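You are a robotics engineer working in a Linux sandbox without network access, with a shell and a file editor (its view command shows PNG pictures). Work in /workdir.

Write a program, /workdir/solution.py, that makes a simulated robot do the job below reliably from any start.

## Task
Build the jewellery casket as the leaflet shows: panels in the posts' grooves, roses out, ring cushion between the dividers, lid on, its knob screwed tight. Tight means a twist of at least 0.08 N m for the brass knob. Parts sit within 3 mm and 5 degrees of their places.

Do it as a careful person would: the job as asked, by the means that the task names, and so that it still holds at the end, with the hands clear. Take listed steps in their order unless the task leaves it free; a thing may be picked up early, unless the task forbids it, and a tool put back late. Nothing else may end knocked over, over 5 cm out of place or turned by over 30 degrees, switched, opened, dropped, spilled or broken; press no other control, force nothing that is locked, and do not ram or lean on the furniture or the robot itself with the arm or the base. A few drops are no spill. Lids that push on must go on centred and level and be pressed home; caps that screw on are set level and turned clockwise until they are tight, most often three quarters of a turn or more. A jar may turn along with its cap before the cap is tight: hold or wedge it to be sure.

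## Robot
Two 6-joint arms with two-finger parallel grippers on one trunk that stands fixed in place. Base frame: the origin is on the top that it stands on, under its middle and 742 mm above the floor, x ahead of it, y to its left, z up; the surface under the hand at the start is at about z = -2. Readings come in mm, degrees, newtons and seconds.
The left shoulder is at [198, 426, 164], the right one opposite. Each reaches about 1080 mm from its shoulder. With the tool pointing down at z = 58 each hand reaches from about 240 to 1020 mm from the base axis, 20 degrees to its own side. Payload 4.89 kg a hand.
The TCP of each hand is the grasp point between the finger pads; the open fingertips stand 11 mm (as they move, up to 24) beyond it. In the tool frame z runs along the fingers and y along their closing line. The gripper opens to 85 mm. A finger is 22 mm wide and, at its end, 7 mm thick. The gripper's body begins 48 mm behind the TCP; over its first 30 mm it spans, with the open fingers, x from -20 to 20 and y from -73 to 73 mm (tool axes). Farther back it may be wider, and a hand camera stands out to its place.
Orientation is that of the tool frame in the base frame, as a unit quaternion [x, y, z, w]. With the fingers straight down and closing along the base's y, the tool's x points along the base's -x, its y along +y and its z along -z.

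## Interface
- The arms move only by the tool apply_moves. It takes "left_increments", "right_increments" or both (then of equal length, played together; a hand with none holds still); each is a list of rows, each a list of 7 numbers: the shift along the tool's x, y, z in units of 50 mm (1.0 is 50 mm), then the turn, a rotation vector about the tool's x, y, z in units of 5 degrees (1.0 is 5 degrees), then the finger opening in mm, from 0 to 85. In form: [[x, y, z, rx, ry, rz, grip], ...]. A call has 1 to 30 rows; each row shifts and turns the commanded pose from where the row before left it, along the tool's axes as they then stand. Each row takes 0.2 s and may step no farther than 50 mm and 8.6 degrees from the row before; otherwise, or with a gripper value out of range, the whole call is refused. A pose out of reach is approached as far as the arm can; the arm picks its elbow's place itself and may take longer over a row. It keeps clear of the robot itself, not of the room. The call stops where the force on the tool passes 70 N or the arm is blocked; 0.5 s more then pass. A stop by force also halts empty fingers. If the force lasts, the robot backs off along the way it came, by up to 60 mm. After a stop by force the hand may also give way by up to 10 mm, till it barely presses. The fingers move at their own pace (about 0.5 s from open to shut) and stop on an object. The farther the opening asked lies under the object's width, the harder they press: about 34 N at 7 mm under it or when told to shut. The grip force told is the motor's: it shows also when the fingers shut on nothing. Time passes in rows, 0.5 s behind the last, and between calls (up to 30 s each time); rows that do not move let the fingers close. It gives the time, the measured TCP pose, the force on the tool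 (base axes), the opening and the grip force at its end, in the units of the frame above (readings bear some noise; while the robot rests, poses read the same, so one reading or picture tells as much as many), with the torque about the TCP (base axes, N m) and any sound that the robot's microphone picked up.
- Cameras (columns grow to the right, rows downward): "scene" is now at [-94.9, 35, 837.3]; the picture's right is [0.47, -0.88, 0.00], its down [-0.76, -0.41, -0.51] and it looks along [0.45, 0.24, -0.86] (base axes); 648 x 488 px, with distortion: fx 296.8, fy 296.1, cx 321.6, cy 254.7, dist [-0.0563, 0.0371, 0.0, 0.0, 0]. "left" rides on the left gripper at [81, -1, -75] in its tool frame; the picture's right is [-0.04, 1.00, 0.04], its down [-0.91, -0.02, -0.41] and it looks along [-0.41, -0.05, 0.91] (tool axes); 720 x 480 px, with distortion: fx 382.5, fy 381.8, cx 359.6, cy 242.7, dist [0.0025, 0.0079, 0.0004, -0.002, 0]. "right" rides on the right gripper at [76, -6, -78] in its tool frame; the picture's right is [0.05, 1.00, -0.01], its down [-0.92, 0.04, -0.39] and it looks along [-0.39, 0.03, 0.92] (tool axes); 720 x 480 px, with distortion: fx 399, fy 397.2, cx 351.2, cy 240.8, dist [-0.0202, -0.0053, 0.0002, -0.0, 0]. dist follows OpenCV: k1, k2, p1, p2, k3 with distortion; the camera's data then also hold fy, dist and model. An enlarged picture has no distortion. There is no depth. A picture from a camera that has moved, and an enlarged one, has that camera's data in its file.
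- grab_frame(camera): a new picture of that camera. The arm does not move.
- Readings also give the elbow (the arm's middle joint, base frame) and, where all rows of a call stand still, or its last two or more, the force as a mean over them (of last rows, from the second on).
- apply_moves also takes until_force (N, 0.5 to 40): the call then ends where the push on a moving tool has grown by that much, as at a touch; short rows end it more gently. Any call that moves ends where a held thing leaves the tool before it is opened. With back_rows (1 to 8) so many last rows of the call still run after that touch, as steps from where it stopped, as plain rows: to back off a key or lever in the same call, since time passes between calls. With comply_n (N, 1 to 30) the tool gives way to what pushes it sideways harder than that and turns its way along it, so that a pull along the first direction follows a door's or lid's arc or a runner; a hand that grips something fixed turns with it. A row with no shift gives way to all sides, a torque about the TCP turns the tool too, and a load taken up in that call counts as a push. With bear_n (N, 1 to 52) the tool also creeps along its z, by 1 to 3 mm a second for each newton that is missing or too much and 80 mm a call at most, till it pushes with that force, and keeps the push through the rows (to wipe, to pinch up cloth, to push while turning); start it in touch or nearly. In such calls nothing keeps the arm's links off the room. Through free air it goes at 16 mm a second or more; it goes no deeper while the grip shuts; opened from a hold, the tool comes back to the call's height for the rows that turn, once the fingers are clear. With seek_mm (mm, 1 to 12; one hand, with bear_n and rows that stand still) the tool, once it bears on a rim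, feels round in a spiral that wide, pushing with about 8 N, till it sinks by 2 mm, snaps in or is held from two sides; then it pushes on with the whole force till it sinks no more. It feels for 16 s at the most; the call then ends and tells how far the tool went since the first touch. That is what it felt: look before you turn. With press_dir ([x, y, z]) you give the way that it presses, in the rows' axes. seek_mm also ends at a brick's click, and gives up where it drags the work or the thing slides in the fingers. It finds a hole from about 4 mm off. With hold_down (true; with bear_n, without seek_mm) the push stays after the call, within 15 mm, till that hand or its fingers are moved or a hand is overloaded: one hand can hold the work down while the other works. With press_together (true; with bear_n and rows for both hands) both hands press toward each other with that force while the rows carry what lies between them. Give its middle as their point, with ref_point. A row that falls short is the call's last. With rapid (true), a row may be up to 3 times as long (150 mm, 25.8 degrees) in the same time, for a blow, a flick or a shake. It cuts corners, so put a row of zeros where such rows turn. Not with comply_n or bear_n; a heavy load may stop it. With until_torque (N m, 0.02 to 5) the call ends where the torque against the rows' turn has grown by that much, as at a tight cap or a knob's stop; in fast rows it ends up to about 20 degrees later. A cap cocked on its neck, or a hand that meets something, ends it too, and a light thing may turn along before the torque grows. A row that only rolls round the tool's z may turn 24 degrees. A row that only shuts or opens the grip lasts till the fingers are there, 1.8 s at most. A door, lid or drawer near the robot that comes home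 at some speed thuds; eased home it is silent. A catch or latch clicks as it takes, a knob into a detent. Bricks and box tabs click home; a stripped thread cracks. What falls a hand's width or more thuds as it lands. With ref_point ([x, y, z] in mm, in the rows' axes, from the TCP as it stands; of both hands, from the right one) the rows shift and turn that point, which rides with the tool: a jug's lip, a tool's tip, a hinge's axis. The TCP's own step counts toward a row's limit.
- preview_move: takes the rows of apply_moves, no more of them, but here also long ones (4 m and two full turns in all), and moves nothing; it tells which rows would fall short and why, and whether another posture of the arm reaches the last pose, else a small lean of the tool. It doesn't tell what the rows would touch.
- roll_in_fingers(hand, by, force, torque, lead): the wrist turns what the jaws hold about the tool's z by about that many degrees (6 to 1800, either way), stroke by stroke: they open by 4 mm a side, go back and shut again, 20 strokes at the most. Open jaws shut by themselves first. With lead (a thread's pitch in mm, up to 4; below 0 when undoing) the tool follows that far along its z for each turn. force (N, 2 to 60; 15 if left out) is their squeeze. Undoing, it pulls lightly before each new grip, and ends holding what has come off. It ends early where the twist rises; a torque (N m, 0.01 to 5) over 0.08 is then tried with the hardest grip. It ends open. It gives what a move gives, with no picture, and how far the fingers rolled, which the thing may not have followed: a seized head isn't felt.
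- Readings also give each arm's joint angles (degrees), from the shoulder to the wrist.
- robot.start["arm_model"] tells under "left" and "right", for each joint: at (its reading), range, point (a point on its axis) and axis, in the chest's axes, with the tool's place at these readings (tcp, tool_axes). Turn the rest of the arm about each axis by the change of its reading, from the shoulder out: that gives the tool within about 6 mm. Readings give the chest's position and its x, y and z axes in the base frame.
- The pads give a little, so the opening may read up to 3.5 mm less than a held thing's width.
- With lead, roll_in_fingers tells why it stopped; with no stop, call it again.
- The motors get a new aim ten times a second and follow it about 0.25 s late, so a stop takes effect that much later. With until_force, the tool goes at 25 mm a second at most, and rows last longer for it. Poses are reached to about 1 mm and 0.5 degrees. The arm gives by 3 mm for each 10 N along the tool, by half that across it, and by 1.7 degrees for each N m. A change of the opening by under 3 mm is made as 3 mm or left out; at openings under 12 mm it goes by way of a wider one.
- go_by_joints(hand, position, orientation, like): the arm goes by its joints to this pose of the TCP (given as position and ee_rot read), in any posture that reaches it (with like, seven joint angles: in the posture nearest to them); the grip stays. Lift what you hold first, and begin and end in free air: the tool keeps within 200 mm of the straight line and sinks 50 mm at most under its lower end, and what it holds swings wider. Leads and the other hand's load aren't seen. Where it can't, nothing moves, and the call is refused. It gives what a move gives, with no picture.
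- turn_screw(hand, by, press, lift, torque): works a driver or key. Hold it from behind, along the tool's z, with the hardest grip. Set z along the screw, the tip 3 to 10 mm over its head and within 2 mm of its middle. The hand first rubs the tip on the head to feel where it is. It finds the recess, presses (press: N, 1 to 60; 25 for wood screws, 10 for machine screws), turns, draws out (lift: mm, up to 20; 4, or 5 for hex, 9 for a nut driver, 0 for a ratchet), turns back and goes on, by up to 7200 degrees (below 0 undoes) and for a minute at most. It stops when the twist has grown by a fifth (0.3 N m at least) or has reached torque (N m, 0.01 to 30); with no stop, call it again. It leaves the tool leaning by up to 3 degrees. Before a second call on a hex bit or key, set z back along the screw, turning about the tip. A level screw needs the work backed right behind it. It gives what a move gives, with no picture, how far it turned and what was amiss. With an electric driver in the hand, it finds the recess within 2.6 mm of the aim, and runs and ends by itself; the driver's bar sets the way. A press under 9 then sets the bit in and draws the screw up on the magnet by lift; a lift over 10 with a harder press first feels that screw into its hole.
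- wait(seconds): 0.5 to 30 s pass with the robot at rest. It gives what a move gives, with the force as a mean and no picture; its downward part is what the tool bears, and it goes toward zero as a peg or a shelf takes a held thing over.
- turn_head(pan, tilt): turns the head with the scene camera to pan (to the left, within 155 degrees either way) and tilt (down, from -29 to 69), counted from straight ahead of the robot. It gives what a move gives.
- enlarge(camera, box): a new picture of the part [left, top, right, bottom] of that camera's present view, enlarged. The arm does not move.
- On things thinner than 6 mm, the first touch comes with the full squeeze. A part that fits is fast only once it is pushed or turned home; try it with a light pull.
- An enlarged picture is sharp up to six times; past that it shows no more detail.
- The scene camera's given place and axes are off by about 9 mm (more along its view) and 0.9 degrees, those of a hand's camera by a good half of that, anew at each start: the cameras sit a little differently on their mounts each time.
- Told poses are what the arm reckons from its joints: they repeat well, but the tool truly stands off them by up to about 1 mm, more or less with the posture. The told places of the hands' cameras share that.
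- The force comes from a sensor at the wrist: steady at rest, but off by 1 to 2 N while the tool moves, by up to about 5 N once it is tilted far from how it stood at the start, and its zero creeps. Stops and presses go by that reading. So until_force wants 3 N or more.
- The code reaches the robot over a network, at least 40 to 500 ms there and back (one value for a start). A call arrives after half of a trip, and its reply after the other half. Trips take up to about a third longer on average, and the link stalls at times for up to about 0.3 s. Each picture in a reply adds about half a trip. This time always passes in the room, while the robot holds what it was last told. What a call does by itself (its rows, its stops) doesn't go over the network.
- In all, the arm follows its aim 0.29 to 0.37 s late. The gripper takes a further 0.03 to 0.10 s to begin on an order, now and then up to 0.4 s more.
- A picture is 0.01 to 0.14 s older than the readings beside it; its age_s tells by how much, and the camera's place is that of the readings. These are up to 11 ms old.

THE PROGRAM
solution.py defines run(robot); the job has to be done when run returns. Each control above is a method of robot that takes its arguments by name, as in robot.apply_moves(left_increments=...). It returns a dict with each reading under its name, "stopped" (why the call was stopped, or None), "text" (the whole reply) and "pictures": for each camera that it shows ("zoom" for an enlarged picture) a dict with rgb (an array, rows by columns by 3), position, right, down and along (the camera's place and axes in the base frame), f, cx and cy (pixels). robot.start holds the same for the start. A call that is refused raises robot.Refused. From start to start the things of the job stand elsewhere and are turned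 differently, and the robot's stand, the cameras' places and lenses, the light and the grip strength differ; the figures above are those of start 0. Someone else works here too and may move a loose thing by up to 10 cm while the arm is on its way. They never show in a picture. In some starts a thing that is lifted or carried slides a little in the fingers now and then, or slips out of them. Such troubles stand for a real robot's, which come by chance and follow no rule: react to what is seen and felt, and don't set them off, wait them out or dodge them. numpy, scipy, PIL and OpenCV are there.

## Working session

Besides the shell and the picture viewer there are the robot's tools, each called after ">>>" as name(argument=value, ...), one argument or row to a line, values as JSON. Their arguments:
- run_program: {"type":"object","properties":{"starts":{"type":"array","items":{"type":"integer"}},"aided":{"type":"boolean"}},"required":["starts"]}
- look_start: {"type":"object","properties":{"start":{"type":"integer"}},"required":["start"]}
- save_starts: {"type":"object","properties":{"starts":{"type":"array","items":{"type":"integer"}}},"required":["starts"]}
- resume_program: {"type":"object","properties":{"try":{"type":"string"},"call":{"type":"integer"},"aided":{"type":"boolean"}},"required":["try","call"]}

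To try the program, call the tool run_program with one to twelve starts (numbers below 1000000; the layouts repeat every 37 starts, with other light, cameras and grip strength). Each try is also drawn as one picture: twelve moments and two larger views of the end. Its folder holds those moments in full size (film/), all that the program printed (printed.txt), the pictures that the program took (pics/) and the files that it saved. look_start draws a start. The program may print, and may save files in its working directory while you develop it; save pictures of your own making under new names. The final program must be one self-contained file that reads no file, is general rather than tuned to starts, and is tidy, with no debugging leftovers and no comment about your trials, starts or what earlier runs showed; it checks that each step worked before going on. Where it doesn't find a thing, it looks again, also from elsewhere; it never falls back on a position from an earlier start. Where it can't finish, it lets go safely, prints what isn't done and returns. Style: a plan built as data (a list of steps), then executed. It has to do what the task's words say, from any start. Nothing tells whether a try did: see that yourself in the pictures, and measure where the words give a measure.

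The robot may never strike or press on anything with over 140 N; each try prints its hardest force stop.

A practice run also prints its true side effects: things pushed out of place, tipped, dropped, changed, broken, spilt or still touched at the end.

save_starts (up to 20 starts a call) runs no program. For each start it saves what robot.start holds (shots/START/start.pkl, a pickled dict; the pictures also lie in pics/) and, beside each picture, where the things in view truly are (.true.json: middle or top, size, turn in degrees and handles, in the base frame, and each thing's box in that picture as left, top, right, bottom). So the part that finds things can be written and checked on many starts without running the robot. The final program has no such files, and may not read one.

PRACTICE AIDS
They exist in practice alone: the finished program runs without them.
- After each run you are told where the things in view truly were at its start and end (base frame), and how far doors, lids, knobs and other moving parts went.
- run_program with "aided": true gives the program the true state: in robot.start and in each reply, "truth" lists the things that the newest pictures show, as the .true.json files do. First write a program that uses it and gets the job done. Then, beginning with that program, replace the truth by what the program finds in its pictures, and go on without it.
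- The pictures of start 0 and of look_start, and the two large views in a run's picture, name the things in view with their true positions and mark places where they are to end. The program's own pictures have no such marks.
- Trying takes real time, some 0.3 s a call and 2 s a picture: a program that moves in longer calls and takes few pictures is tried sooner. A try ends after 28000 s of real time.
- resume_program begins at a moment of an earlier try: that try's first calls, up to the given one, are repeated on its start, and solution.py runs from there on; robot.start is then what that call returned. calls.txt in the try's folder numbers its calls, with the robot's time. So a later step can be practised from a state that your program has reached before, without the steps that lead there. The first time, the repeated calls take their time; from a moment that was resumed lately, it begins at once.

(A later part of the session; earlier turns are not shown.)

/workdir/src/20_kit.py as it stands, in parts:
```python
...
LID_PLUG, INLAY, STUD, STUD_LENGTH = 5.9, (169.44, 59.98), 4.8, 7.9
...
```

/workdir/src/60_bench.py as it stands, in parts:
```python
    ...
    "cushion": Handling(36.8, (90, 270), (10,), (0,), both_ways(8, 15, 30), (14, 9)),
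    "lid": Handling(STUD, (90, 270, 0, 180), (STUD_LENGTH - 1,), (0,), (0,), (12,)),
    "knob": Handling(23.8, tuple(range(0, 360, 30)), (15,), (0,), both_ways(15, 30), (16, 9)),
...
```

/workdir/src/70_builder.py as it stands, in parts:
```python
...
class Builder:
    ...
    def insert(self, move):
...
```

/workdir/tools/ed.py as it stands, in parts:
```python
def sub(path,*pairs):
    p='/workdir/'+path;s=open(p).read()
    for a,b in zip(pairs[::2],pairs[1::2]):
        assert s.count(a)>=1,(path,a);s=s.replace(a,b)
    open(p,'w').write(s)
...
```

```bash
cd /workdir && cat dev/hooks.py dev/common.py tools/build.py tools/lg.sh tools/tr.sh tools/ed.py; ls runs; sed -n 36,70p runs/004_start0/printed.txt | cut -c1-260
```

```text
# ---- dev hooks
import pickle as _pk, base64 as _b64, zlib as _zl, traceback as _tb, sys as _sys
np.set_printoptions(suppress=True, precision=2, linewidth=200)
_D = dict(n=0, t=0.0, f=None, rec=None, fits=None, quiet=False)
def log(*a):
    if _D['f'] is None: _D['f'] = open('log.txt', 'w')
    print('[%d %.0f]' % (_D['n'], _D['t']), *[round(float(x), 3) if isinstance(x, float) else x for x in a], file=_D['f'], flush=True)
def P(T): return '(%.1f %.1f %.1f yaw %.1f tilt %.1f)' % (*T[:3, 3], heading(T[:3, 0]), angle_between(T[:3, 2], Z))
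def ROUND(T):
    R = np.eye(4); R[:3, :3] = np.round(T[:3, :3]); return R if abs(np.linalg.det(R) - 1) < .01 else np.eye(4)
def _dump(name, x):
    if _D.get(name) is None: _D[name] = open(name + '.pkl', 'wb')
    _pk.dump(x, _D[name]); _D[name].flush()
def _slim(r):
    r = dict(r); r['pictures'] = {c: {k: v for k, v in p.items() if k != 'rgb'} for c, p in r.get('pictures', {}).items()}; return r
class Recorder:
    def __init__(s, robot):
        s._r = robot; s.start = robot.start; s.Refused = robot.Refused; _dump('rec', (0, 'start', {}, _slim(robot.start)))
    def __getattr__(s, name):
        def call(**kw):
            _D['n'] += 1
            try: r = getattr(s._r, name)(**kw)
            except s.Refused as e:
                _dump('rec', (_D['n'], name, kw, str(e))); raise
            _D['t'] = r.get('time', _D['t'])
            for c, p in r.get('pictures', {}).items(): p['id'] = (_D['n'], c)
            _dump('rec', (_D['n'], name, kw, _slim(r)))
            if r.get('stopped') and 'as was asked' not in r['stopped']: log('STOPPED', r['stopped'])
            for l in r.get('text', '').splitlines():
                if any(w in l.lower() for w in ('sound', 'heard', 'micro')): log('SOUND', l)
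            return r
        return call
_vi = View.__init__
def _view_init(s, picture, lens, opening): _vi(s, picture, lens, opening); s.id = picture.get('id')
View.__init__ = _view_init
_fe = fit_edges
def fit_edges(part, views, others, slack, *a, **k):
    f = _fe(part, views, others, slack, *a, **k)
    fr = _sys._getframe(1); tag = fr.f_back.f_code.co_name + '.' + fr.f_code.co_name
    if len(views) < 8:
        _dump('fits', dict(n=_D['n'], tag=tag, kind=part.kind, scale=part.shape.scale, pose=part.pose, views=[(v.id, v.opening) for v in views], mount=views[0].lens.mount, corr=views[0].lens.correction,
                       others=np.array([np.r_[b.pose.ravel(), b.half] for b in others], np.float32), slack=slack, a=a, k=k, out=f.pose, score=f.score, worst=f.worst))
    return f
_RESUME = None
class _Stop(BaseException): pass
def skipped(b, number, name):
    if _RESUME and number < 4:
        st = _pk.loads(_zl.decompress(_b64.b64decode(_RESUME)))
        b.arm.lens.mount, b.arm.lens.correction, b.arm.aim, b.arm.asked = st['arm']
        b.bench = Bench(Part('plinth', shape_of('plinth', st['scale']), st['plinth']), st['board'])
        b.bench.loose = [b.bench.part(k, p) for k, p in st['loose']]
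        for seat, p in zip(b.bench.seats, st['seats']): seat.part = None if p is None else b.bench.part(seat.kind, p)
        return True
    log('==== PLAN', number, name)
def checkpoint(b, kind):
    B = b.bench; number = _D['step'] = _D.get('step', 0) + 1
    log('==== STEP', number, kind)
    _dump('state', dict(number=number, n=_D['n'], arm=(b.arm.lens.mount, b.arm.lens.correction, b.arm.aim, b.arm.asked), scale=B.scale, plinth=B.plinth.pose, board=B.board,
          loose=[(p.kind, p.pose) for p in B.loose], seats=[s.part and s.part.pose for s in B.seats]))
    if number >= _STOP: raise _Stop
_run = run
def run(robot):
    if 'left' not in robot.start.get('pictures', {}) or 'arm_model' not in robot.start:
        robot.start.setdefault('pictures', {}).update(robot.grab_frame(camera='left')['pictures'])
        robot.start.setdefault('arm_model', {'left': {'point': [[60, 420, 0]]}})
    try: _run(robot)
    except _Stop: pass
_STOP = 30
import sys,glob,pickle,types,json,time
sys.path.insert(0,'/workdir/dev')
import numpy as np,cv2
np.set_printoptions(suppress=True,precision=2,linewidth=170)
S=types.ModuleType('sol');sys.modules['sol']=S
for f in sorted(glob.glob('/workdir/src/[0-9]*.py')): exec(compile(open(f).read(),f,'exec'),S.__dict__)
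def draw(view,parts,others=(),crop=None,zoom=1,fing=False,gamma=.8):
    im=(255*(view.rgb[:,:,::-1]/255.)**gamma).astype(np.uint8)
    o=np.zeros(2)
    if crop is not None:
        px=view.project(np.vstack([p.hull().corners() for p in parts]));c=(px.min(0)+px.max(0))/2;h=max((px.max(0)-px.min(0)).max()/2*1.25,20)
        zoom=crop/(2*h);o=c-h;im=cv2.warpAffine(im,np.array([[zoom,0,-o[0]*zoom],[0,zoom,-o[1]*zoom]]),(crop,crop),flags=cv2.INTER_CUBIC)
    else: im=cv2.warpAffine(im,np.array([[zoom,0,0],[0,zoom,0.]]),(int(720*zoom),int(480*zoom)),flags=cv2.INTER_CUBIC)
    for p in parts:
        oth=list(others)+[b for q in parts if q is not p for b in q.boxes()]
        pts=S.outline(p,view,oth)[0]
        for q in (view.project(pts)-o)*zoom: cv2.circle(im,tuple(np.round(q*16).astype(int).tolist()),8,(0,255,0),-1,cv2.LINE_AA,4)
    if fing:
        for b in view.fingers(): cv2.polylines(im,[cv2.convexHull(np.round((view.project(b.corners())-o)*zoom).astype(np.int32))],True,(0,255,255),1)
    return im
def tile(ims,n,out='/workdir/view/a.png'):
    h=max(i.shape[0] for i in ims);w=max(i.shape[1] for i in ims)
    ims=[np.pad(i if i.ndim==3 else np.dstack([i]*3),((0,h-i.shape[0]),(0,w-i.shape[1]),(0,0))) for i in ims]
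    while len(ims)%n: ims.append(ims[0]*0)
    im=np.vstack([np.hstack(ims[i:i+n]) for i in range(0,len(ims),n)]);z=min(1,1700/im.shape[1]);cv2.imwrite(out,cv2.resize(im,None,fx=z,fy=z,interpolation=cv2.INTER_AREA))
NAMES={'corner post':'post','long rose panel':'long panel','short rose panel':'short panel','divider':'divider','ring cushion':'cushion','casket lid':'lid','brass knob':'knob','casket plinth':'plinth'}
def loadall(path):
    out=[];f=open(path,'rb')
    while True:
        try: out.append(pickle.load(f))
        except EOFError: return out
class Run:
    def __init__(s,name):
        s.dir='/workdir/runs/'+name;s.rec={r[0]:r for r in loadall(s.dir+'/rec.pkl')}
        s.files=dict(zip([n for n,r in s.rec.items() if r[1] in('grab_frame','enlarge') and isinstance(r[3],dict)][::-1],sorted(glob.glob(s.dir+'/pics/*.png'),key=lambda f:-int(f.split('/')[-1].split('_')[0]))))
        try: s.fits=loadall(s.dir+'/fits.pkl')
        except FileNotFoundError: s.fits=[]
    def picture(s,n,cam):
        p=dict(s.rec[n][3]['pictures'][cam]);p['rgb']=cv2.imread(s.files[n])[:,:,::-1].copy();return p
    def case(s,f):
        lens=S.Lens(f['mount'],f['corr'])
        return (S.Part(f['kind'],S.shape_of(f['kind'],f['scale']),f['pose']),[S.View(s.picture(*i),lens,o) for i,o in f['views']],[S.Box(b[:16].reshape(4,4).astype(float),b[16:].astype(float)) for b in f['others']])
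S.log=print;S.P=lambda T:'(%.1f %.1f %.1f yaw %.1f tilt %.1f)' % (*T[:3, 3], S.heading(T[:3, 0]), S.angle_between(T[:3, 2], S.Z))
"""build.py [final] [stop=N] [resume=RUN:STEP] [extra=file]"""
import sys,glob,re,pickle,base64,zlib
opt=dict(a.split('=') if '=' in a else (a,1) for a in sys.argv[1:])
src='\n\n'.join(open(f).read() for f in sorted(glob.glob('/workdir/src/[0-9]*.py')))
if 'final' in opt: src=''.join(l for l in src.splitlines(True) if not l.rstrip().endswith('#DEV'))
else:
    src+='\n\n'+open('/workdir/dev/hooks.py').read()
    if 'stop' in opt: src+='_STOP = %s\n'%opt['stop']
    if 'resume' in opt:
        run,step=opt['resume'].split(':');f=open(f'/workdir/runs/{run}/state.pkl','rb')
        while (st:=pickle.load(f))['number']!=int(step): pass
        src+='_RESUME = %r\n'%base64.b64encode(zlib.compress(pickle.dumps(st)));print('resume at call',st['n'])
    if 'extra' in opt: src+=open(opt['extra']).read()
compile(src,'solution.py','exec');open('/workdir/solution.py','w').write(src);print(len(src.splitlines()),'lines')
#!/bin/bash
# lg.sh RUN [from-pattern] [n]
grep -v "grooves \[np\|inlay\|standing\|rose \[" /workdir/runs/$1/log.txt | cut -c1-${W:-160} | sed -n "/${2:-STEP 0}/,\$p" | head -${3:-60}
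#!/bin/bash
# tr.sh RUN pattern [before] [after]
grep -m1 -B${3:-14} -A${4:-0} "$2" /workdir/runs/$1/log.txt | grep -v "grooves \[np\|inlay\|standing\|rose \[\|opened" | cut -c1-${W:-150}
def sub(path,*pairs):
    p='/workdir/'+path;s=open(p).read()
    for a,b in zip(pairs[::2],pairs[1::2]):
        assert s.count(a)>=1,(path,a);s=s.replace(a,b)
    open(p,'w').write(s)
def block(path,start,end,new):
    """replace from the line containing start up to (not incl.) end"""
    p='/workdir/'+path;s=open(p).read();i=s.index(start);j=s.index(end,i+1) if end else len(s)
    open(p,'w').write(s[:i]+new+s[j:])
003_start0
004_start0
005_start0
005_start26
005_start7
006_start0
007_start0
007_start13
007_start9
008_start13
008_start9
009_start0
009_start13
009_start14
009_start9
010_start0
010_start10
010_start2
010_start3
010_start4
010_start5
010_start6
010_start8
011_start0
011_start10
011_start2
011_start3
011_start4
011_start5
011_start8
go left [158 167  48] -> [156.7 167.3  48.5] rot err [-0.22  0.07 -0.03] F [-0.5 -0.5 -0.2] w 23.6 None [39.1, -20.4, 0.0, 154.3, 134.0, 89.8, 1.1] t 82.5 real 1.7 []
go left [158 167  36] -> [157.9 167.2  42.2] rot err [ 0.07 -0.15  0.  ] F [-0.4 -0.6  0.6] w 23.6 stopped in row 1 (left hand): the force on the tool changed by as much as was asked; the commanded pose now lies on the row's line, as far along as the tool got 
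grip 45 45.3 0.0 [-0.6  0.  -0.1] [157.8 167.4  42.2] 84.9
go left [158 167 150] -> [157.5 166.1 149.6] rot err [-0.11  0.04 -0.  ] F [-1.1 -0.3 -0.2] w 45.3 None [39.3, -33.5, 0.0, 142.4, 108.9, 89.8, 1.3] t 86.3 real 0.8 []
go left [303 126 120] -> [303.5 127.1 119.7] rot err [ 0.14 -0.29  0.44] F [-0.8 -0.1  0.1] w 16.4 None [29.8, -8.8, 0.0, 133.3, 124.2, 90.1, -7.9] t 88.1 real 1.3 []
go left [303 126  66] -> [302.5 126.   66.6] rot err [-0.03  0.25 -0.07] F [-0.3 -0.3 -0.3] w 16.4 None [29.9, -2.4, 0.0, 138.1, 135.8, 89.9, -8.2] t 89.2 real 0.7 []
[-0.2, -0.1, -0.4] [0.02, -0.04, 0.0]
go left [303 126  44] -> [302.9 126.   54.6] rot err [0. 0. 0.] F [-0.2  0.1  0.3] w 16.4 stopped in row 9 (left hand): the force on the tool changed by as much as was asked; the commanded pose now lies on the row's line, as far along as the tool got [29.8, -0
go left [302.9 126.   56.1] -> [302.7 125.9  56. ] rot err [0. 0. 0.] F [-0.5 -0.2  0. ] w 16.4 None [29.8, -0.9, 0.0, 138.8, 138.2, 89.9, -8.2] t 94.2 real 1.4 []
grip 0 4.3 30.7 [-0.4 -0.2  0. ] [302.7 125.9  56. ] 95.4
go left [303 126 100] -> [303.2 125.7 100.2] rot err [ 0.04  0.11 -0.  ] F [-0.1 -0.5 -1.4] w 4.3 None [29.8, -6.8, 0.0, 135.3, 128.7, 89.9, -8.2] t 97.3 real 2.0 []
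[-0.3, -0.4, -1.6] [0.05, -0.05, 0.0]
go left [290 126 340] -> [290.  125.4 339.9] rot err [ 0.13  0.09 -0.04] F [-0.5 -0.3 -1.7] w 4.3 None [31.2, -19.6, 0.0, 107.0, 87.4, 90.2, 11.1] t 101.8 real 2.8 []
go left [290 126 450] -> [290.  126.5 450.1] rot err [ 0.13  0.09 -0.04] F [-0.2 -0.3 -1.9] w 4.3 None [31.0, -17.1, 0.0, 89.0, 72.0, 90.2, 10.9] t 104.3 real 1.8 []
go left [303 126 100] -> [301.7 125.3 100.6] rot err [-0.47  0.04 -0.17] F [-0.1 -0.5 -1.3] w 4.3 None [29.7, -7.0, 0.0, 135.3, 128.4, 89.5, -8.5] t 108.3 real 3.9 []
go left [303 126  62] -> [303.3 126.   62.5] rot err [ 0.22 -0.07 -0.17] F [ 0.  -0.4 -1.2] w 4.3 None [30.0, -1.6, 0.0, 138.1, 136.4, 90.2, -8.2] t 109.9 real 1.8 []
go left [303 126  44] -> [303.3 126.2  56.2] rot err [0. 0. 0.] F [-0.6 -0.5  0.6] w 4.3 stopped in row 6 (left hand): the force on the tool changed by as much as was asked; the commanded pose now lies on the row's line, as far along as the tool got [29.9, -0.
grip 16 16.1 0.0 [ 0.2 -0.7 -0.2] [303.3 126.2  56.2] 112.9
go left [303 126 150] -> [303.  126.1 150. ] rot err [0. 0. 0.] F [-0.4  0.  -0.3] w 16.1 None [30.0, -11.7, 0.0, 130.4, 118.7, 90.2, -8.2] t 114.2 real 0.8 []
```

```bash
cd /workdir && W=200 tools/lg.sh 011_start2 "STEP 12" 40; cat shots/0/*scene*.true.json 2>/dev/null | head -c 2500; ls shots/0 shots/0/pics
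```

```text
[635 894] ==== STEP 12 lid
[638 894] MOVE lid (299.9 134.7 16.9 yaw 39.0 tilt 0.2) pitch 0 cost 1.1 (427.5 303.7 66.5 yaw 46.8 tilt 0.0) True
[644 901] measure short panel 0.89 0.88 [ 0.05 -0.34  0.   -0.07  0.   -0.14] (478.4 358.2 24.7 yaw -43.2 tilt 0.2)
[644 901] measure short panel 0.92 0.92 [ 0.28  0.73  0.   -0.1   0.   -0.12] (375.5 248.4 25.1 yaw 137.1 tilt 0.2)
[644 901] measure long panel 0.91 0.91 [0.47 0.13 0.   0.04 0.   0.24] (391.1 336.9 24.6 yaw 46.5 tilt 0.3)
[644 901] measure long panel 0.77 0.59 [ 0.49 -0.15  0.01  0.01  0.   -0.08] (463.5 269.5 24.5 yaw -133.0 tilt 0.1)
[644 901] fitting -0.719 -0.223 -0.015 [-0.67 -1.02 -0.51 -0.67 -0.31  0.8  -0.99 -0.38]
[652 911] measure lid 0.96 0.96 [ 0.08 -0.12 -0.02  0.1   0.05  0.02] (300.0 134.7 16.8 yaw 39.0 tilt 0.3)
[656 919] settle 3 0.12 [ 0.01 -0.09 -0.21 -0.2  -0.02  0.08]
[657 922] feel 25.2 of 32.2 True 4.0 [-0.2  1.  -0.2] [ 0.06 -0.09 -0.03] [ 0.28  0.11  0.25 -0.43]
[657 922] TROUBLE the fingers met something above the lid
[658 924] opened 25.2 [ 0.2  0.7 -0.4]
[704 970] lid match 0.823
[704 970] lid (299.9 134.7 16.7 yaw 39.0 tilt 0.2) 0.908
[704 970] survey ['lid', 'knob']
[704 970] ==== STEP 13 lid
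[707 970] MOVE lid (299.9 134.7 16.7 yaw 39.0 tilt 0.2) pitch 0 cost 1.1 (427.5 303.7 66.5 yaw 46.8 tilt 0.0) True
[713 978] measure short panel 0.92 0.91 [-0.15 -0.04  0.   -0.05  0.   -0.02] (478.3 358.3 24.7 yaw -43.2 tilt 0.2)
[713 978] measure short panel 0.95 0.94 [ 0.03 -0.17  0.   -0.08 -0.   -0.01] (375.6 248.6 25.1 yaw 137.1 tilt 0.3)
[713 978] measure long panel 0.92 0.92 [-0.1   0.09  0.    0.05 -0.   -0.03] (391.0 336.9 24.6 yaw 46.5 tilt 0.3)
[713 978] measure long panel 0.75 0.57 [-0.11 -0.08  0.02  0.01  0.    0.05] (463.5 269.7 24.5 yaw -132.9 tilt 0.1)
[713 978] fitting -0.662 -0.156 -0.013 [-0.64 -0.9  -0.41 -0.69 -0.31  0.89 -0.98 -0.22]
[721 988] measure lid 0.96 0.96 [ 0.16 -0.22  0.22  0.12  0.12  0.02] (300.1 134.7 16.9 yaw 39.0 tilt 0.3)
[723 992] settle 1 0.49 [ 0.07  0.34 -0.12 -0.06  0.03  0.08]
[724 995] feel 25.4 of 32.1 True 4.0 [ 0.2  0.6 -0.7] [ 0.08 -0.   -0.02] [ 0.21  0.05 -0.02  0.08]
[724 995] TROUBLE the fingers met something above the lid
[725 997] opened 25.2 [ 0.4  0.4 -0.6]
[771 1043] lid match 0.819
[771 1043] lid (300.0 134.7 17.0 yaw 39.0 tilt 0.1) 0.916
[771 1043] survey ['lid', 'knob']
[771 1043] ==== STEP 14 lid
[774 1043] MOVE lid (300.0 134.7 17.0 yaw 39.0 tilt 0.1) pitch 0 cost 1.1 (427.5 303.7 66.5 yaw 46.8 tilt 0.0) True
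[780 1051] measure short panel 0.91 0.88 [ 0.04  0.02  0.   -0.03  0.   -0.03] (478.3 358.3 24.7 yaw -43.2 tilt 0.2)
[780 1051] measure short panel 0.94 0.93 [ 0.   -0.03  0.   -0.05 -0.    0.03] (375.6 248.6 25.1 yaw 137.1 tilt 0.3)
[780 1051] measure long panel 0.91 0.91 [0.11 0.06 0.   0.03 0.   0.01] (391.0 337.1 24.6 yaw 46.5 tilt 0.3)
[780 1051] measure long panel 0.77 0.60 [ 0.04 -0.04  0.    0.01  0.   -0.  ] (463.4 269.7 24.5 yaw -132.9 tilt 0.1)
[780 1051] fitting -0.647 -0.118 -0.012 [-0.57 -0.94 -0.39 -0.69 -0.27  0.91 -0.93 -0.17]
[788 1061] measure lid 0.81 0.72 [-0.04 -0.04  0.36  0.44  0.17 -0.05] (300.0 134.7 17.4 yaw 39.0 tilt 0.5)
[790 1065] settle 1 0.62 [ 0.11 -0.42 -0.31 -0.08  0.04 -0.1 ]
[791 1068] feel 26.1 of 32.3 True 4.0 [0.5 0.7 0.3] [ 0.13 -0.03 -0.03] [ 0.2  -0.01  0.04 -0.1 ]
shots/0:
pics
start.pkl

shots/0/pics:
000_left.json
000_left.png
000_left.true.json
000_right.json
000_right.png
000_right.true.json
000_scene.json
000_scene.png
000_scene.true.json
```

```bash
cd /workdir && python - <<'E'
import sys;sys.path.insert(0,'tools')
from ed import *
sub('src/60_bench.py','(STUD_LENGTH - 1,)','(-0.8,)')
E
python tools/build.py resume=011_start2:12 stop=4
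```

```text
resume at call 635
1729 lines
```

>>> resume_program(
  try="011_start2",
  call=635,
)

```text
start 2: the program ran to its end; ended at 1152 s after 92 calls; force stops 0; side effects: none; picture: runs/012_start2/film.png
truly, at the start (base frame, mm): corner post middle [410.0, 531.0, 37.0], turned -133.0 degrees; corner post middle [345.0, 414.0, 38.0], turned -133.0 degrees; corner post middle [312.0, 378.0, 38.0], turned 47.0 degrees; corner post middle [234.0, 300.0, 37.0], turned 41.0 degrees; long rose panel middle [596.0, 442.0, 32.0], turned 47.0 degrees; long rose panel middle [627.0, 413.0, 32.0], turned 47.0 degrees; short rose panel middle [469.0, 560.0, 32.0], turned 11.0 degrees; short rose panel middle [501.0, 531.0, 32.0], turned 47.0 degrees; divider middle [532.0, 501.0, 24.0], turned 47.0 degrees; divider middle [569.0, 456.0, 24.0], turned 47.0 degrees; ring cushion middle [191.0, 256.0, 22.0], turned -110.0 degrees; casket lid middle [300.0, 134.0, 28.0], turned 39.0 degrees; brass knob middle [157.0, 184.0, 21.0], turned 36.0 degrees; casket leaflet middle [648.0, 197.0, 132.0], turned -132.0 degrees; casket plinth middle [428.0, 303.0, 20.0], turned -133.0 degrees; yellow shorts middle [165.0, -122.0, 33.0], its own corners (two of the hem, then the upper outer ends) [[124.0, -154.0, 1.0], [213.0, -230.0, 1.0], [297.0, -161.0, 3.0], [206.0, -39.0, 3.0]], the middle of its top edge [234.0, -163.0, 1.0], 18% lying open
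truly, at the end (base frame, mm): corner post middle [411.0, 214.0, 43.0], turned 47.0 degrees; corner post middle [340.0, 281.0, 43.0], turned -45.0 degrees; short rose panel middle [376.0, 247.0, 49.0], turned -43.0 degrees; casket lid middle [427.0, 302.0, 77.0], turned 47.0 degrees; brass knob middle [427.0, 302.0, 91.0], turned -49.0 degrees; casket plinth middle [427.0, 303.0, 20.0], turned -133.0 degrees; blue work board middle [401.0, 328.0, 10.0], turned -133.0 degrees; casket leaflet middle [648.0, 197.0, 132.0], turned -132.0 degrees
The casket is built.
```

```bash
cd /workdir && W=700 tools/lg.sh 012_start2 "STEP 1" 90; cat runs/012_start2/printed.txt; ls runs/012_start2
```

```text
[0 0] ==== STEP 1 lid
[3 0] MOVE lid (299.9 134.7 16.9 yaw 39.0 tilt 0.2) pitch 0 cost 1.1 (427.5 303.7 66.5 yaw 46.8 tilt 0.0) True
[9 902] measure short panel 0.91 0.90 [-0.18 -0.34  0.   -0.1   0.   -0.17] (478.2 358.4 24.7 yaw -43.2 tilt 0.2)
[9 902] measure short panel 0.95 0.93 [ 0.22  0.58  0.   -0.12 -0.   -0.12] (375.6 248.5 25.1 yaw 137.1 tilt 0.2)
[9 902] measure long panel 0.93 0.93 [ 0.37  0.33  0.01  0.05 -0.01  0.22] (390.9 337.0 24.6 yaw 46.5 tilt 0.3)
[9 902] measure long panel 0.77 0.60 [ 0.44 -0.19  0.    0.01  0.   -0.03] (463.5 269.6 24.5 yaw -132.9 tilt 0.1)
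[9 902] fitting -0.641 -0.108 -0.012 [-0.61 -0.9  -0.38 -0.67 -0.16  1.03 -1.03 -0.27]
[17 912] measure lid 0.97 0.96 [-0.03 -0.15  0.05  0.14  0.09  0.01] (299.9 134.6 16.9 yaw 39.0 tilt 0.3)
[19 916] settle 1 0.26 [ 0.11  0.14  0.16  0.02 -0.05  0.07]
[20 920] feel 31.2 of 31.8 False 4.0 [ 0.3  0.8 -0.4] [ 0.1  -0.03 -0.03] [ 0.09 -0.14  0.05  0.07]
[21 921] gripped 4.4 [-0.1  1.  -0.6] [ 0.23 -0.15 -0.54  0.07  0.05  0.07]
[22 924] feel -15.9 of -16.0 False 5.0 [ 0.5  0.7 -2.3] [ 0.13 -0.01 -0.02] [ 0.28 -0.03 -0.1  -0.  ]
[23 924] measure lid 0.95 0.95 [ 0.51  0.01  0.03 -0.14 -0.13  0.22] (299.9 134.5 32.7 yaw 39.0 tilt 0.1)
[23 924] hold [-0.13  0.42  0.51 -0.13 -0.19 -0.22] loose 0.95 [-0.13  0.41  0.51 -0.14 -0.2  -0.22]
[26 929] measure lid 0.94 0.94 [-0.01 -0.03 -0.02 -0.06  0.01 -0.  ] (426.6 302.4 96.4 yaw 46.8 tilt 0.2)
[26 929] hold [-0.12  0.42  0.53 -0.12 -0.25 -0.21] loose 0.94 [-0.12  0.42  0.53 -0.12 -0.25 -0.21]
[27 931] settle 1 0.88 [-0.34 -0.09 -0.16  0.11  0.03  0.04]
[28 935] feel 6.2 of 5.9 False 2.5 [ 0.5  0.7 -1.8] [ 0.12  0.01 -0.04] [-0.2  -0.22  0.03  0.04]
[28 935] PECK [0. 0.] [0. 0.] False [-0.3  -0.18 -3.54]
[29 937] feel 2.8 of 6.1 True 5.0 [0.3 1.  0.3] [ 0.14 -0.02 -0.03] [-0.47  0.04  0.03  0.04]
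[29 937] home? left -0.75 4.4
[30 939] opened 12.8 [ 0.6  0.5 -0.1]
[39 947] measure lid 0.90 0.87 [-0.3  -0.3  -1.08  0.28  0.01 -0.14] (427.2 302.7 65.4 yaw 46.7 tilt 0.3)
[39 947] INSPECT lid [-0.94 -0.41 -1.08  0.28  0.01 -0.15]
[39 947] ==== PLAN 10 screw the knob tight
[39 947] ==== STEP 2 knob
[48 947] MOVE knob (156.9 184.1 8.9 yaw -133.0 tilt 0.4) pitch 0 cost 1.2 (427.5 303.7 79.6 yaw -43.2 tilt 0.0) True
[54 957] measure lid 0.87 0.86 [-0.1  -0.13  0.16 -0.05 -0.1   0.09] (427.2 302.5 65.6 yaw 46.8 tilt 0.2)
[54 957] fitting 0.617 -1.07 -0.057 [ 0.63  0.63  0.61  0.61 -1.08 -1.06 -1.06 -1.08]
[62 967] measure knob 0.55 0.54 [ 0.27  0.23  0.06  0.01 -0.02  3.69] (156.9 183.8 7.8 yaw -129.3 tilt 0.0)
[65 973] settle 2 0.63 [ 0.26 -0.36 -0.01 -0.02 -0.14  0.31]
[66 976] feel 32.8 of 32.0 False 4.0 [ 0.9  0.6 -0.4] [ 0.15 -0.09 -0.03] [ 0.41  0.53 -0.14 -0.26]
[67 978] gripped 22.4 [ 0.6  0.8 -0.2] [ 0.46  0.22  0.79 -0.4   0.13 -0.26]
[68 980] feel -16.4 of -16.0 False 5.0 [ 0.4  0.7 -1. ] [ 0.07 -0.08 -0.  ] [-0.39  0.07  0.    0.  ]
[70 980] measure knob 0.55 0.55 [-0.44  0.24  0.06  0.15  0.28  0.  ] (157.2 183.5 24.2 yaw -129.1 tilt 0.6)
[70 980] hold [-0.29  0.27 -0.86 -0.27  0.04 -0.  ] loose 0.68 [ 2.43  0.95 -3.77  0.55 -1.49  0.17]
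[74 988] measure knob 0.58 0.58 [ 0.05  0.31  0.04 -0.26 -0.24 -0.  ] (427.4 302.1 108.4 yaw -43.3 tilt 0.4)
[74 988] hold [-0.44  0.71 -0.89  0.07 -0.03 -0.  ] loose 0.72 [ 2.08  1.04 -3.71  0.67 -1.28  0.01]
[76 992] settle 2 0.58 [ 0.19  0.09  0.38 -0.07 -0.25 -0.25]
[77 996] feel 5.9 of 5.3 False 3.0 [ 0.2  0.6 -1.3] [ 0.06 -0.   -0.02] [-0.    0.14  0.32  0.33]
[77 996] PECK [0. 0.] [0. 0.] False [-0.22  0.03 -3.78]
[78 1055] ROLL time: 1055.0
left_position: [426.7, 302.3, 114.3]
left_ee_rot: [0.115, 0.993, 0.005, -0.004]
left_ft_force: [0.2, 1.1, -0.8]
left_mean force: [0.29, 0.77, -0.58]
left_moment: [-0.13, 0.04, 0.01]
left_gripper_width: 33.2
left_finger_force: 0.1
left_joint angles: [-2.1, -7.5, 0.0, 133.1, 125.3, 90.6, -15.4]
left_elbow: [5.0, 411.0, 585.0]
right_position: [459.4, -419.9, 419.9]
right_ee_rot: [0.169, 0.986, 0.0, 0.0]
right_ft_force: [0.4, 0.5, -0.1]
right_mean force: [0.7, 0.5, -0.19]
right_moment: [-0.09, 0.09, 0.03]
right_gripper_width: 85.2
right_finger_force: 0.1
right_joint angles: [-19.6, -14.4, 0.0, 91.7, 77.2, 90.0, -0.1]
right_elbow: [-37.0, -378.1, 576.0]
chest position: [-0.1, 0.0, 164.0]
chest axes: [[1.0, 0.0, 0.0], [0.0, 1.0, 0.0], [0.0, 0.0, 1.0]]
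head pan, tilt: [22.5, 57.9]
fingers rolled: 900.0
strokes: 7
[79 1114] ROLL time: 1114.4
left_position: [426.6, 301.4, 113.0]
left_ee_rot: [0.12, 0.993, 0.007, -0.009]
left_ft_force: [0.8, 1.2, -0.3]
left_mean force: [0.85, 1.14, -0.45]
left_moment: [-0.15, 0.14, 0.01]
left_gripper_width: 34.0
left_finger_force: 0.2
left_joint angles: [-1.8, -6.9, 0.0, 132.7, 124.9, 91.0, -15.6]
left_elbow: [9.1, 411.0, 586.1]
right_position: [459.4, -419.9, 419.9]
right_ee_rot: [0.169, 0.986, 0.0, 0.0]
right_ft_force: [0.8, 0.1, -0.2]
right_mean force: [0.85, 0.24, -0.12]
right_moment: [-0.01, 0.14, 0.03]
right_gripper_width: 85.2
right_finger_force: 0.1
right_joint angles: [-19.6, -14.4, 0.0, 91.7, 77.2, 90.0, -0.1]
right_elbow: [-37.0, -378.1, 576.0]
chest position: [-0.1, 0.0, 164.0]
chest axes: [[1.0, 0.0, 0.0], [0.0, 1.0, 0.0], [0.0, 0.0, 1.0]]
head pan, tilt: [22.5, 57.9]
fingers rolled: 900.0
strokes: 7
[80 1138] STOPPED the twist at the wrist rose to the torque asked for
The casket is built.
calls.txt
film
film.png
fits.pkl
log.txt
pics
printed.txt
rec.pkl
solution.py
state.pkl
```

View /workdir/runs/012_start2/film.png

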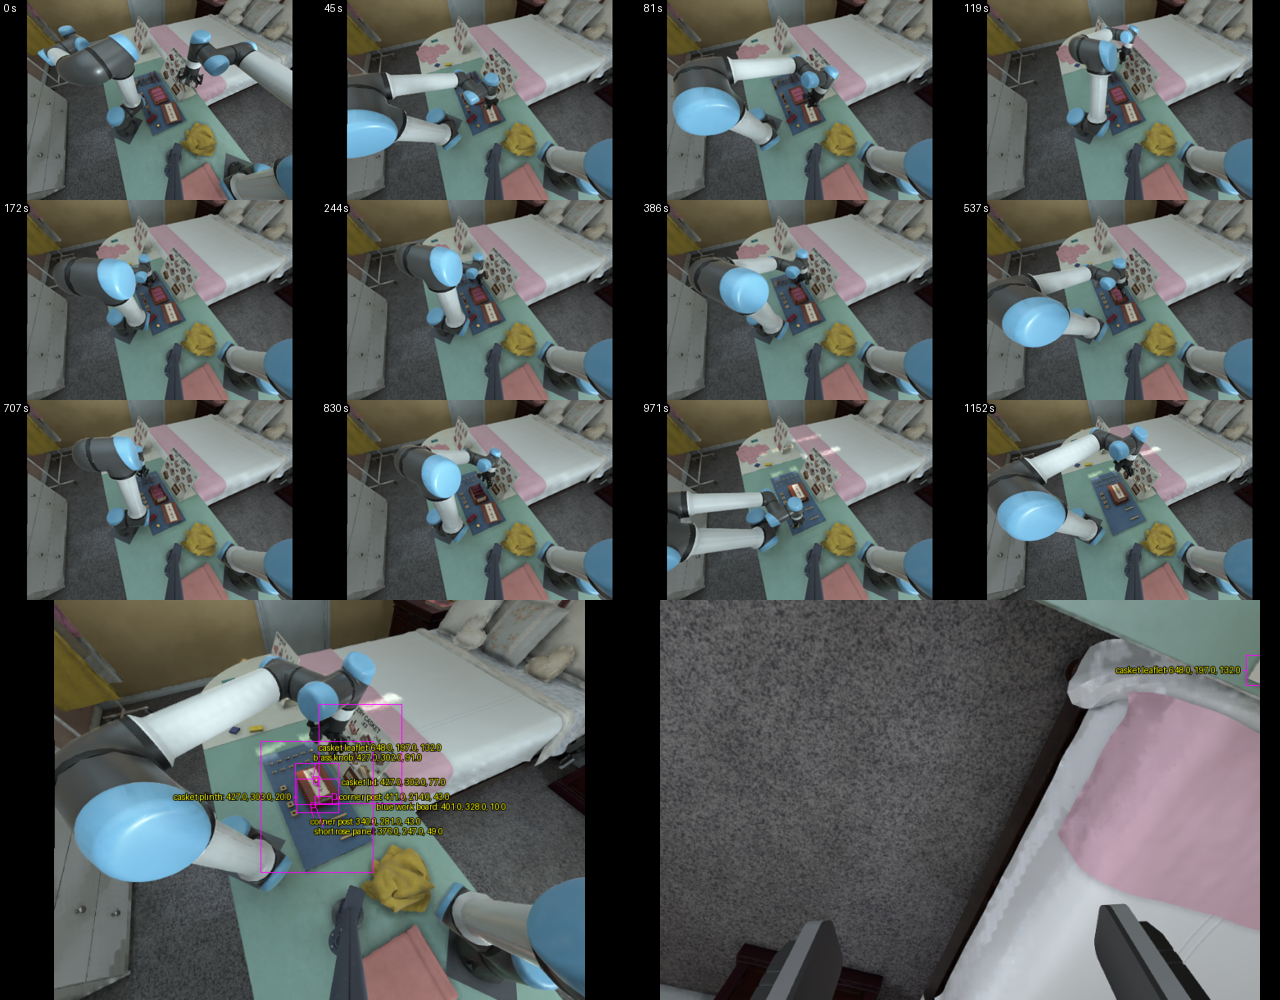

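```bash
cd /workdir && W=300 tools/lg.sh 012_start2 "STOPPED" 60 | grep -v "^right\|^chest\|^head"; cat dev/show.py; python dev/show.py 012_start2 62,70,74,91,90,89 knob
```

```text
[80 1138] STOPPED the twist at the wrist rose to the torque asked for
[80 1138] ROLL time: 1138.1
left_position: [426.5, 301.2, 112.6]
left_ee_rot: [0.111, 0.994, 0.009, -0.009]
left_ft_force: [0.1, 0.9, -0.5]
left_mean force: [0.41, 0.89, -0.68]
left_moment: [-0.11, 0.05, 0.02]
left_gripper_width: 34.0
left_finger_force: 0.1
left_joint angles: [-1.6, -6.9, 0.0, 132.8, 125.1, 91.1, -14.4]
left_elbow: [9.0, 411.9, 586.2]
fingers rolled: 164.0
strokes: 4
stopped: the twist at the wrist rose to the torque asked for
[81 1140] opened 43.2 [ 0.4  1.  -0.8]
[90 1149] measure knob 0.66 0.65 [-0.66 -0.23  0.02  0.99  1.19  0.1 ] (426.6 302.7 79.7 yaw -43.1 tilt 1.5)
[90 1149] INSPECT knob [-0.04 -1.3   0.02  0.99  1.19  0.04]
[90 1149] ==== PLAN 11 take the hand clear
"""show.py RUN n[,n..] [kind]: overlays of the fits made at these calls"""
from common import *
R=Run(sys.argv[1]);ns=[int(x) for x in sys.argv[2].split(',')];ims=[]
for f in R.fits:
    if f['n'] in ns and (len(sys.argv)<4 or sys.argv[3] in f['kind']):
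        part,views,others=R.case(f);ims+=[draw(v,[part.at(f['out'])],others) for v in views];print(f['n'],f['tag'],f['kind'],round(f['score'],2))
tile(ims[:9],min(3,len(ims)) if len(ims)!=4 else 2)
62 pick.measure knob 0.55
70 pick.check_hold knob 0.68
70 check_hold.measure knob 0.55
74 insert.check_hold knob 0.72
74 check_hold.measure knob 0.58
90 inspect.measure knob 0.66
```

View /workdir/view/a.png

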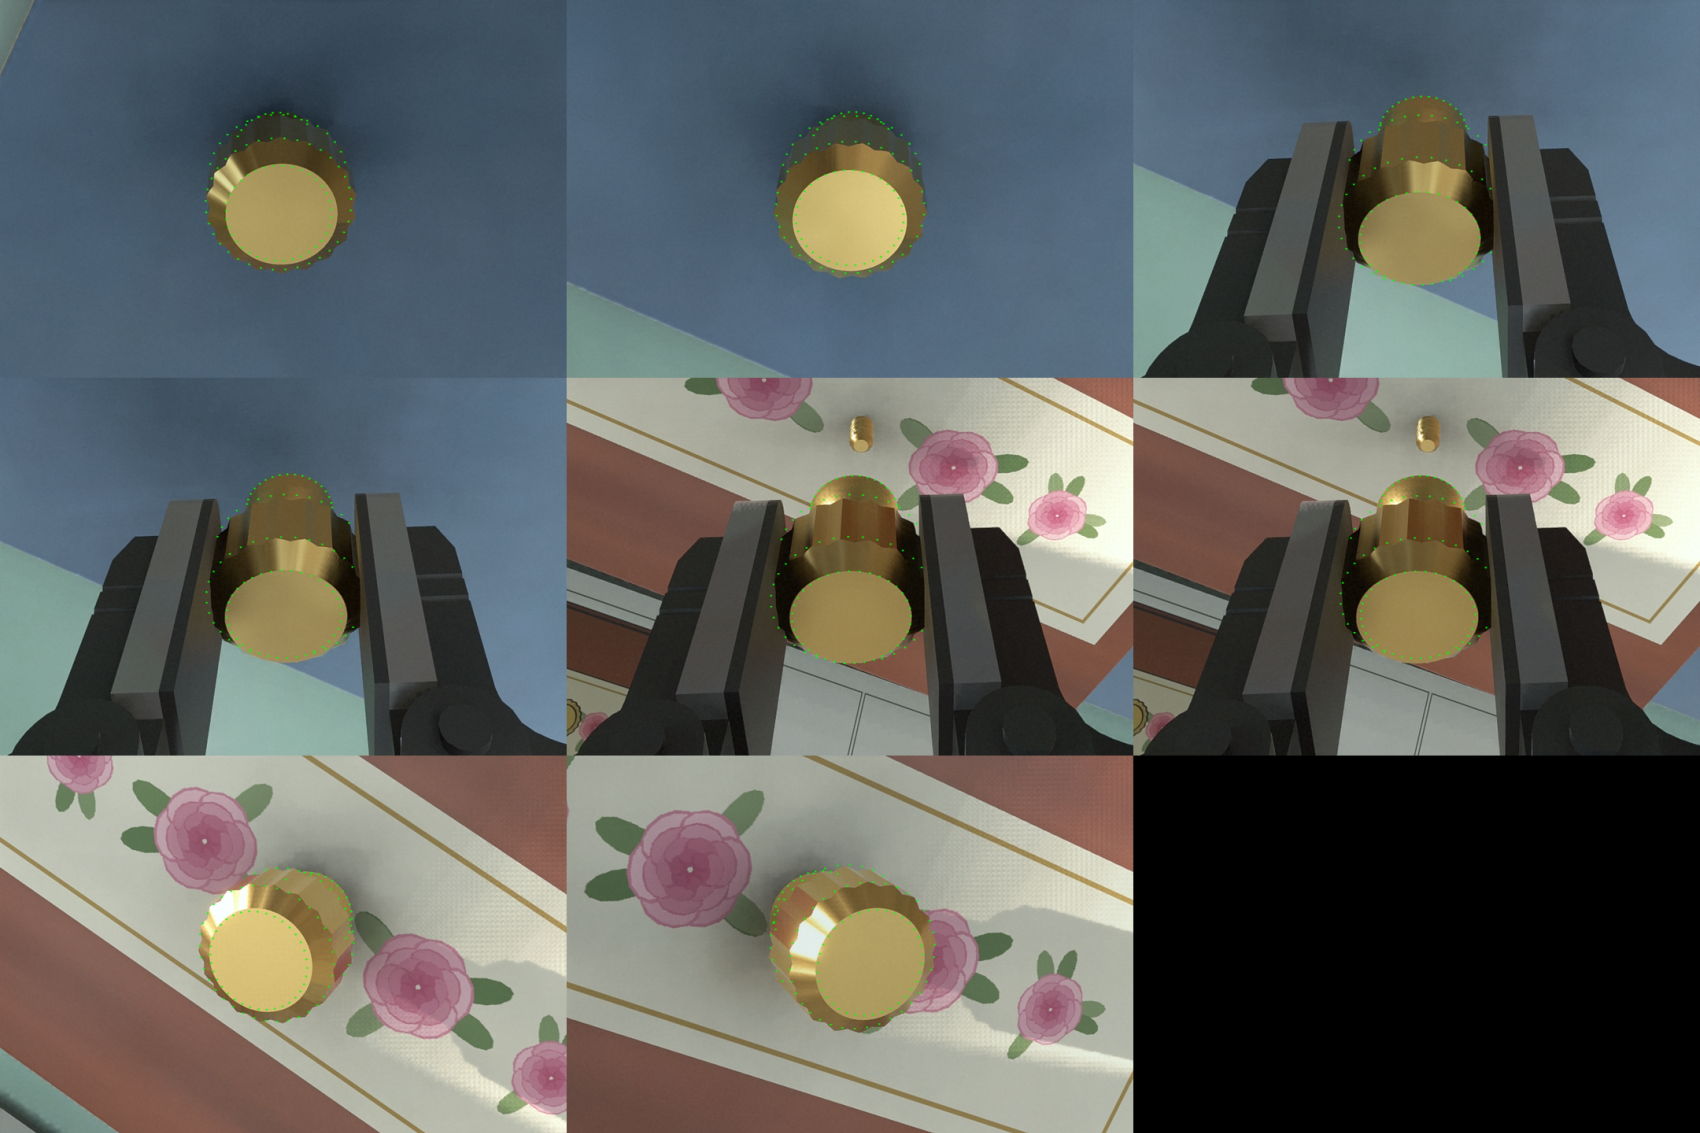

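```bash
cd /workdir && cat dev/dims.py; for s in 0 3 8; do echo == $s; grep -B1 "] hold" runs/011_start$s/log.txt | grep -v "^--" | paste - - | grep "panel\|divider" | sed -E 's/\[[^]]*\] \(.*\).*loose/ loose/' | cut -c1-130; done
```

```text
"""joint least squares of a kind's dimensions over logged zoom fits"""
from common import *
def get(p): return S.SIZE[p[1]][p[2]] if p[0]=='SIZE' else (S.__dict__[p[0]] if len(p)==1 else S.__dict__[p[0]][p[1]])
def put(p,v):
    rep=lambda t,i:tuple(v if j==i else x for j,x in enumerate(t))
    if p[0]=='SIZE': S.SIZE[p[1]]=rep(S.SIZE[p[1]],p[2])
    else: S.__dict__[p[0]]=v if len(p)==1 else rep(S.__dict__[p[0]],p[1])
sz=lambda k,*i:[('SIZE',k,j) for j in i]
PAR={'post':sz('post',0)+[('GROOVE',),('GROOVE_DEPTH',),('TENON_LENGTH',),('TENON',)]+sz('post',2),
 'plinth':[('SOCKET',),('SOCKET_AT',0),('SOCKET_AT',1),('PAD_EDGES',0),('PAD_EDGES',1),('PAD_EDGES',2),('PAD_HALF_WIDTH',)]+sz('plinth',2),
 'lid':sz('lid',0,1)+[('LID_PLUG',),('INLAY',0),('INLAY',1)],'knob':sz('knob',0)+[('KNOB_CAP',),('KNOB_BAND',0),('KNOB_BAND',1),('KNOB_FOOT',)]}
runs=[Run(n) for n in sys.argv[2:]]
for kind in sys.argv[1].split(','):
    ps=PAR.get(kind,sz(kind,0,1,2));tot=[0,0]
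    for R in runs:
        N=np.eye(len(ps))*1.;b=np.zeros(len(ps));cnt=0
        for f in R.fits:
            if f['kind']!=kind or len(f['views'])<2 or f['score']<.5 or f['tag'].startswith('insert') or f['n']>430 and '007' in R.dir: continue
            part,views,others=R.case(f);part.pose=S.trued(f['out']);E=part.shape.edges;D=[]
            for p in ps:
                v=get(p);put(p,v+1e-4);D.append((S.shape_of(kind,f['scale']).edges[:,:3]-E[:,:3])/1e-4);put(p,v)
            rows=[];y=[];w=[]
            for v in views:
                L=S.Profiles(part,v,others,1.2)
                if not L.count: continue
                o,s=L.peaks(np.zeros(L.count),.5);loc=S.carry(S.inverse(part.pose),L.points);ac=L.across@part.pose[:3,:3]
                idx=S.length(loc[:,None]-E[None,:,:3]).argmin(1)
                rows.append(np.c_[ac,np.radians(np.cross(loc,ac)),np.array([S.dot(d[idx],ac) for d in D]).T]);y.append(o)
                w.append(np.clip(s/.4,0,1)**2/np.hypot(.1,.4*L.pixel)**2/(1+(o/.8)**2)**2/4*((np.abs(loc[:,0])<90)&(np.abs(loc[:,1])<62)|(kind!='plinth')))
            A=np.vstack(rows);y=np.concatenate(y);w=np.concatenate(w);H=A.T@(A*w[:,None]);g=A.T@(y*w);K=np.linalg.inv(H[:6,:6]+np.eye(6)*.1)
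            N+=H[6:,6:]-H[6:,:6]@K@H[:6,6:];b+=g[6:]-H[6:,:6]@K@g[:6];cnt+=1
        if cnt: print(' ',kind,R.dir[-11:],'k %.3f'%f['scale'],cnt,np.array([get(p) for p in ps])+np.linalg.solve(N,b))
        tot=[tot[0]+N,tot[1]+b]
    print(kind,'was',[get(p) for p in ps],'->',np.array([get(p) for p in ps])+np.linalg.solve(*tot))
== 0
[328 380] measure long panel 0.92 0.92  loose 0.92 [ 0.65  0.17  0.13  0.2   0.63 -0.11]
[332 385] measure long panel 0.90 0.90  loose 0.95 [ 0.48  0.25  2.57  0.29 -2.11 -0.16]
[379 448] measure long panel 0.96 0.96  loose 0.97 [ 0.86  0.11  0.37  0.14  0.35 -0.06]
[384 461] measure long panel 0.90 0.90  loose 0.93 [ 1.09  0.32  2.01  0.35 -1.19 -0.31]
[430 518] measure short panel 0.91 0.91  loose 0.93 [ 0.44  0.31 -2.64 -0.11 -0.31 -0.62]
[434 525] measure short panel 0.74 0.74  loose 0.70 [ 6.24 -1.04 -9.2  -0.06 -0.44  1.73]
[454 564] measure short panel 0.70 0.70  loose 0.91 [ 1.52  0.09  3.07 -0.81 -1.07 -0.41]
[532 642] measure short panel 0.96 0.96  loose 0.94 [-0.76  0.31  0.41 -0.02  0.16 -0.23]
[536 647] measure short panel 0.89 0.89  loose 0.79 [ 2.71 -0.06 -6.88 -3.55  1.12  0.45]
[580 706] measure short panel 0.98 0.98  loose 0.96 [-0.15  0.27 -0.18 -0.07  0.39 -0.23]
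[584 714] measure short panel 0.94 0.94  loose 0.94 [ 0.32  0.04 -1.64 -0.03  0.25  0.2 ]
[628 775] measure divider 0.90 0.90  loose 0.97 [ 0.43  0.1  -1.77 -0.38  0.24 -0.33]
[632 782] measure divider 0.76 0.76  loose 0.89 [-1.63  0.27  6.51  0.25  0.84  0.08]
[673 832] measure divider 0.90 0.90  loose 0.95 [-0.35  0.09 -1.81 -0.46  0.41 -0.29]
[677 839] measure divider 0.75 0.75  loose 0.90 [-2.39  0.31  5.13  1.34  1.46  0.09]
== 3
[325 434] measure long panel 0.89 0.89  loose 0.89 [ 0.36  0.34 -0.28  0.37  0.71 -0.1 ]
[329 440] measure long panel 0.88 0.88  loose 0.89 [ 4.74  0.54 -1.69  0.34 -5.12 -0.25]
[372 500] measure long panel 0.92 0.92  loose 0.91 [ 4.54  0.52  1.3   0.53 -2.94 -0.11]
[376 506] measure long panel 0.91 0.91  loose 0.93 [ 0.29  0.64 -0.74  0.2   0.5   0.04]
[426 574] measure short panel 0.91 0.91  loose 0.94 [ 0.34  0.49 -0.43  0.06 -0.5   0.01]
[431 584] measure short panel 0.76 0.76  loose 0.93 [ 0.37  0.62  5.57 -0.   -0.44  0.07]
[455 635] measure short panel 0.75 0.75  loose 0.93 [ 0.47  0.26  5.18  0.01 -0.5   0.27]
[536 727] measure short panel 0.88 0.88  loose 0.91 [ 0.17  0.4  -0.76  0.26  0.16  0.25]
[540 733] measure short panel 0.92 0.92  loose 0.94 [ 0.29  0.56 -0.26 -0.01 -0.17  0.12]
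[587 803] measure short panel 0.92 0.92  loose 0.92 [-1.11  0.28 -0.07  0.09 -0.33  0.4 ]
[591 811] measure short panel 0.91 0.91  loose 0.92 [-1.34  0.6  -0.34 -0.    0.12  0.07]
[634 878] measure divider 0.93 0.93  loose 0.92 [ 0.05  0.46  1.05  0.14 -0.41  0.02]
[638 886] measure divider 0.78 0.78  loose 0.85 [-1.49  0.26  7.32  0.3  -1.88  0.44]
[656 926] measure divider 0.84 0.84  loose 0.91 [-0.3   0.24  4.97  0.1  -0.06  0.28]
[733 1019] measure divider 0.89 0.89  loose 0.91 [-0.92  0.14 -0.63  0.18 -0.17  0.42]
[737 1026] measure divider 0.89 0.89  loose 0.87 [ 0.63  0.77 -3.28 -0.06  1.66  0.19]
[782 1090] measure divider 0.93 0.93  loose 0.94 [-0.35  0.45 -0.25  0.03 -0.67 -0.09]
[787 1099] measure divider 0.86 0.86  loose 0.88 [-0.28  0.43 -0.87 -0.44 -0.01 -0.09]
== 8
[323 362] measure long panel 0.94 0.94  loose 0.90 [ 3.5   0.75 -8.39  1.09 -2.78  0.3 ]
[327 367] measure long panel 0.90 0.90  loose 0.85 [ 5.16  0.92 -5.1   0.87  5.46  0.19]
[375 428] measure long panel 0.95 0.95  loose 0.95 [ 0.77  0.45  0.31  0.07 -1.01 -0.06]
[380 441] measure long panel 0.93 0.93  loose 0.91 [ 2.79  0.49 -1.08 -0.09 -2.07 -0.06]
[429 496] measure short panel 0.92 0.92  loose 0.94 [ 0.25  0.5   0.11 -0.12  0.26 -0.11]
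[434 505] measure short panel 0.86 0.86  loose 0.94 [-0.26  0.44  8.06 -0.11  0.3  -0.  ]
[468 563] measure short panel 0.87 0.87  loose 0.95 [ 0.11  0.64  7.41  0.11 -0.12 -0.19]
[549 638] measure short panel 0.89 0.89  loose 0.97 [-1.01 -0.04  2.58 -0.71  0.25  0.05]
[553 643] measure short panel 0.90 0.90  loose 0.95 [ 1.25  0.38 -3.62 -0.2  -0.65  0.12]
[602 705] measure short panel 0.79 0.79  loose 0.86 [ 4.15  1.18 -9.72  0.4  -1.21  0.21]
[606 712] measure short panel 0.86 0.86  loose 0.90 [ 2.38  0.52 -3.73 -0.21 -0.46 -0.17]
[652 774] measure divider 0.93 0.93  loose 0.93 [ 0.16  0.45 -1.26 -0.17 -0.14 -0.02]
[657 782] measure divider 0.88 0.88  loose 0.92 [-1.52  0.31  2.95 -0.13  1.25  0.18]
[699 836] measure divider 0.88 0.88  loose 0.90 [-0.15 -0.14  0.28  0.38  0.32  0.88]
[703 842] measure divider 0.92 0.92  loose 0.93 [ 1.06  0.58 -1.97 -0.01 -0.48 -0.07]
```

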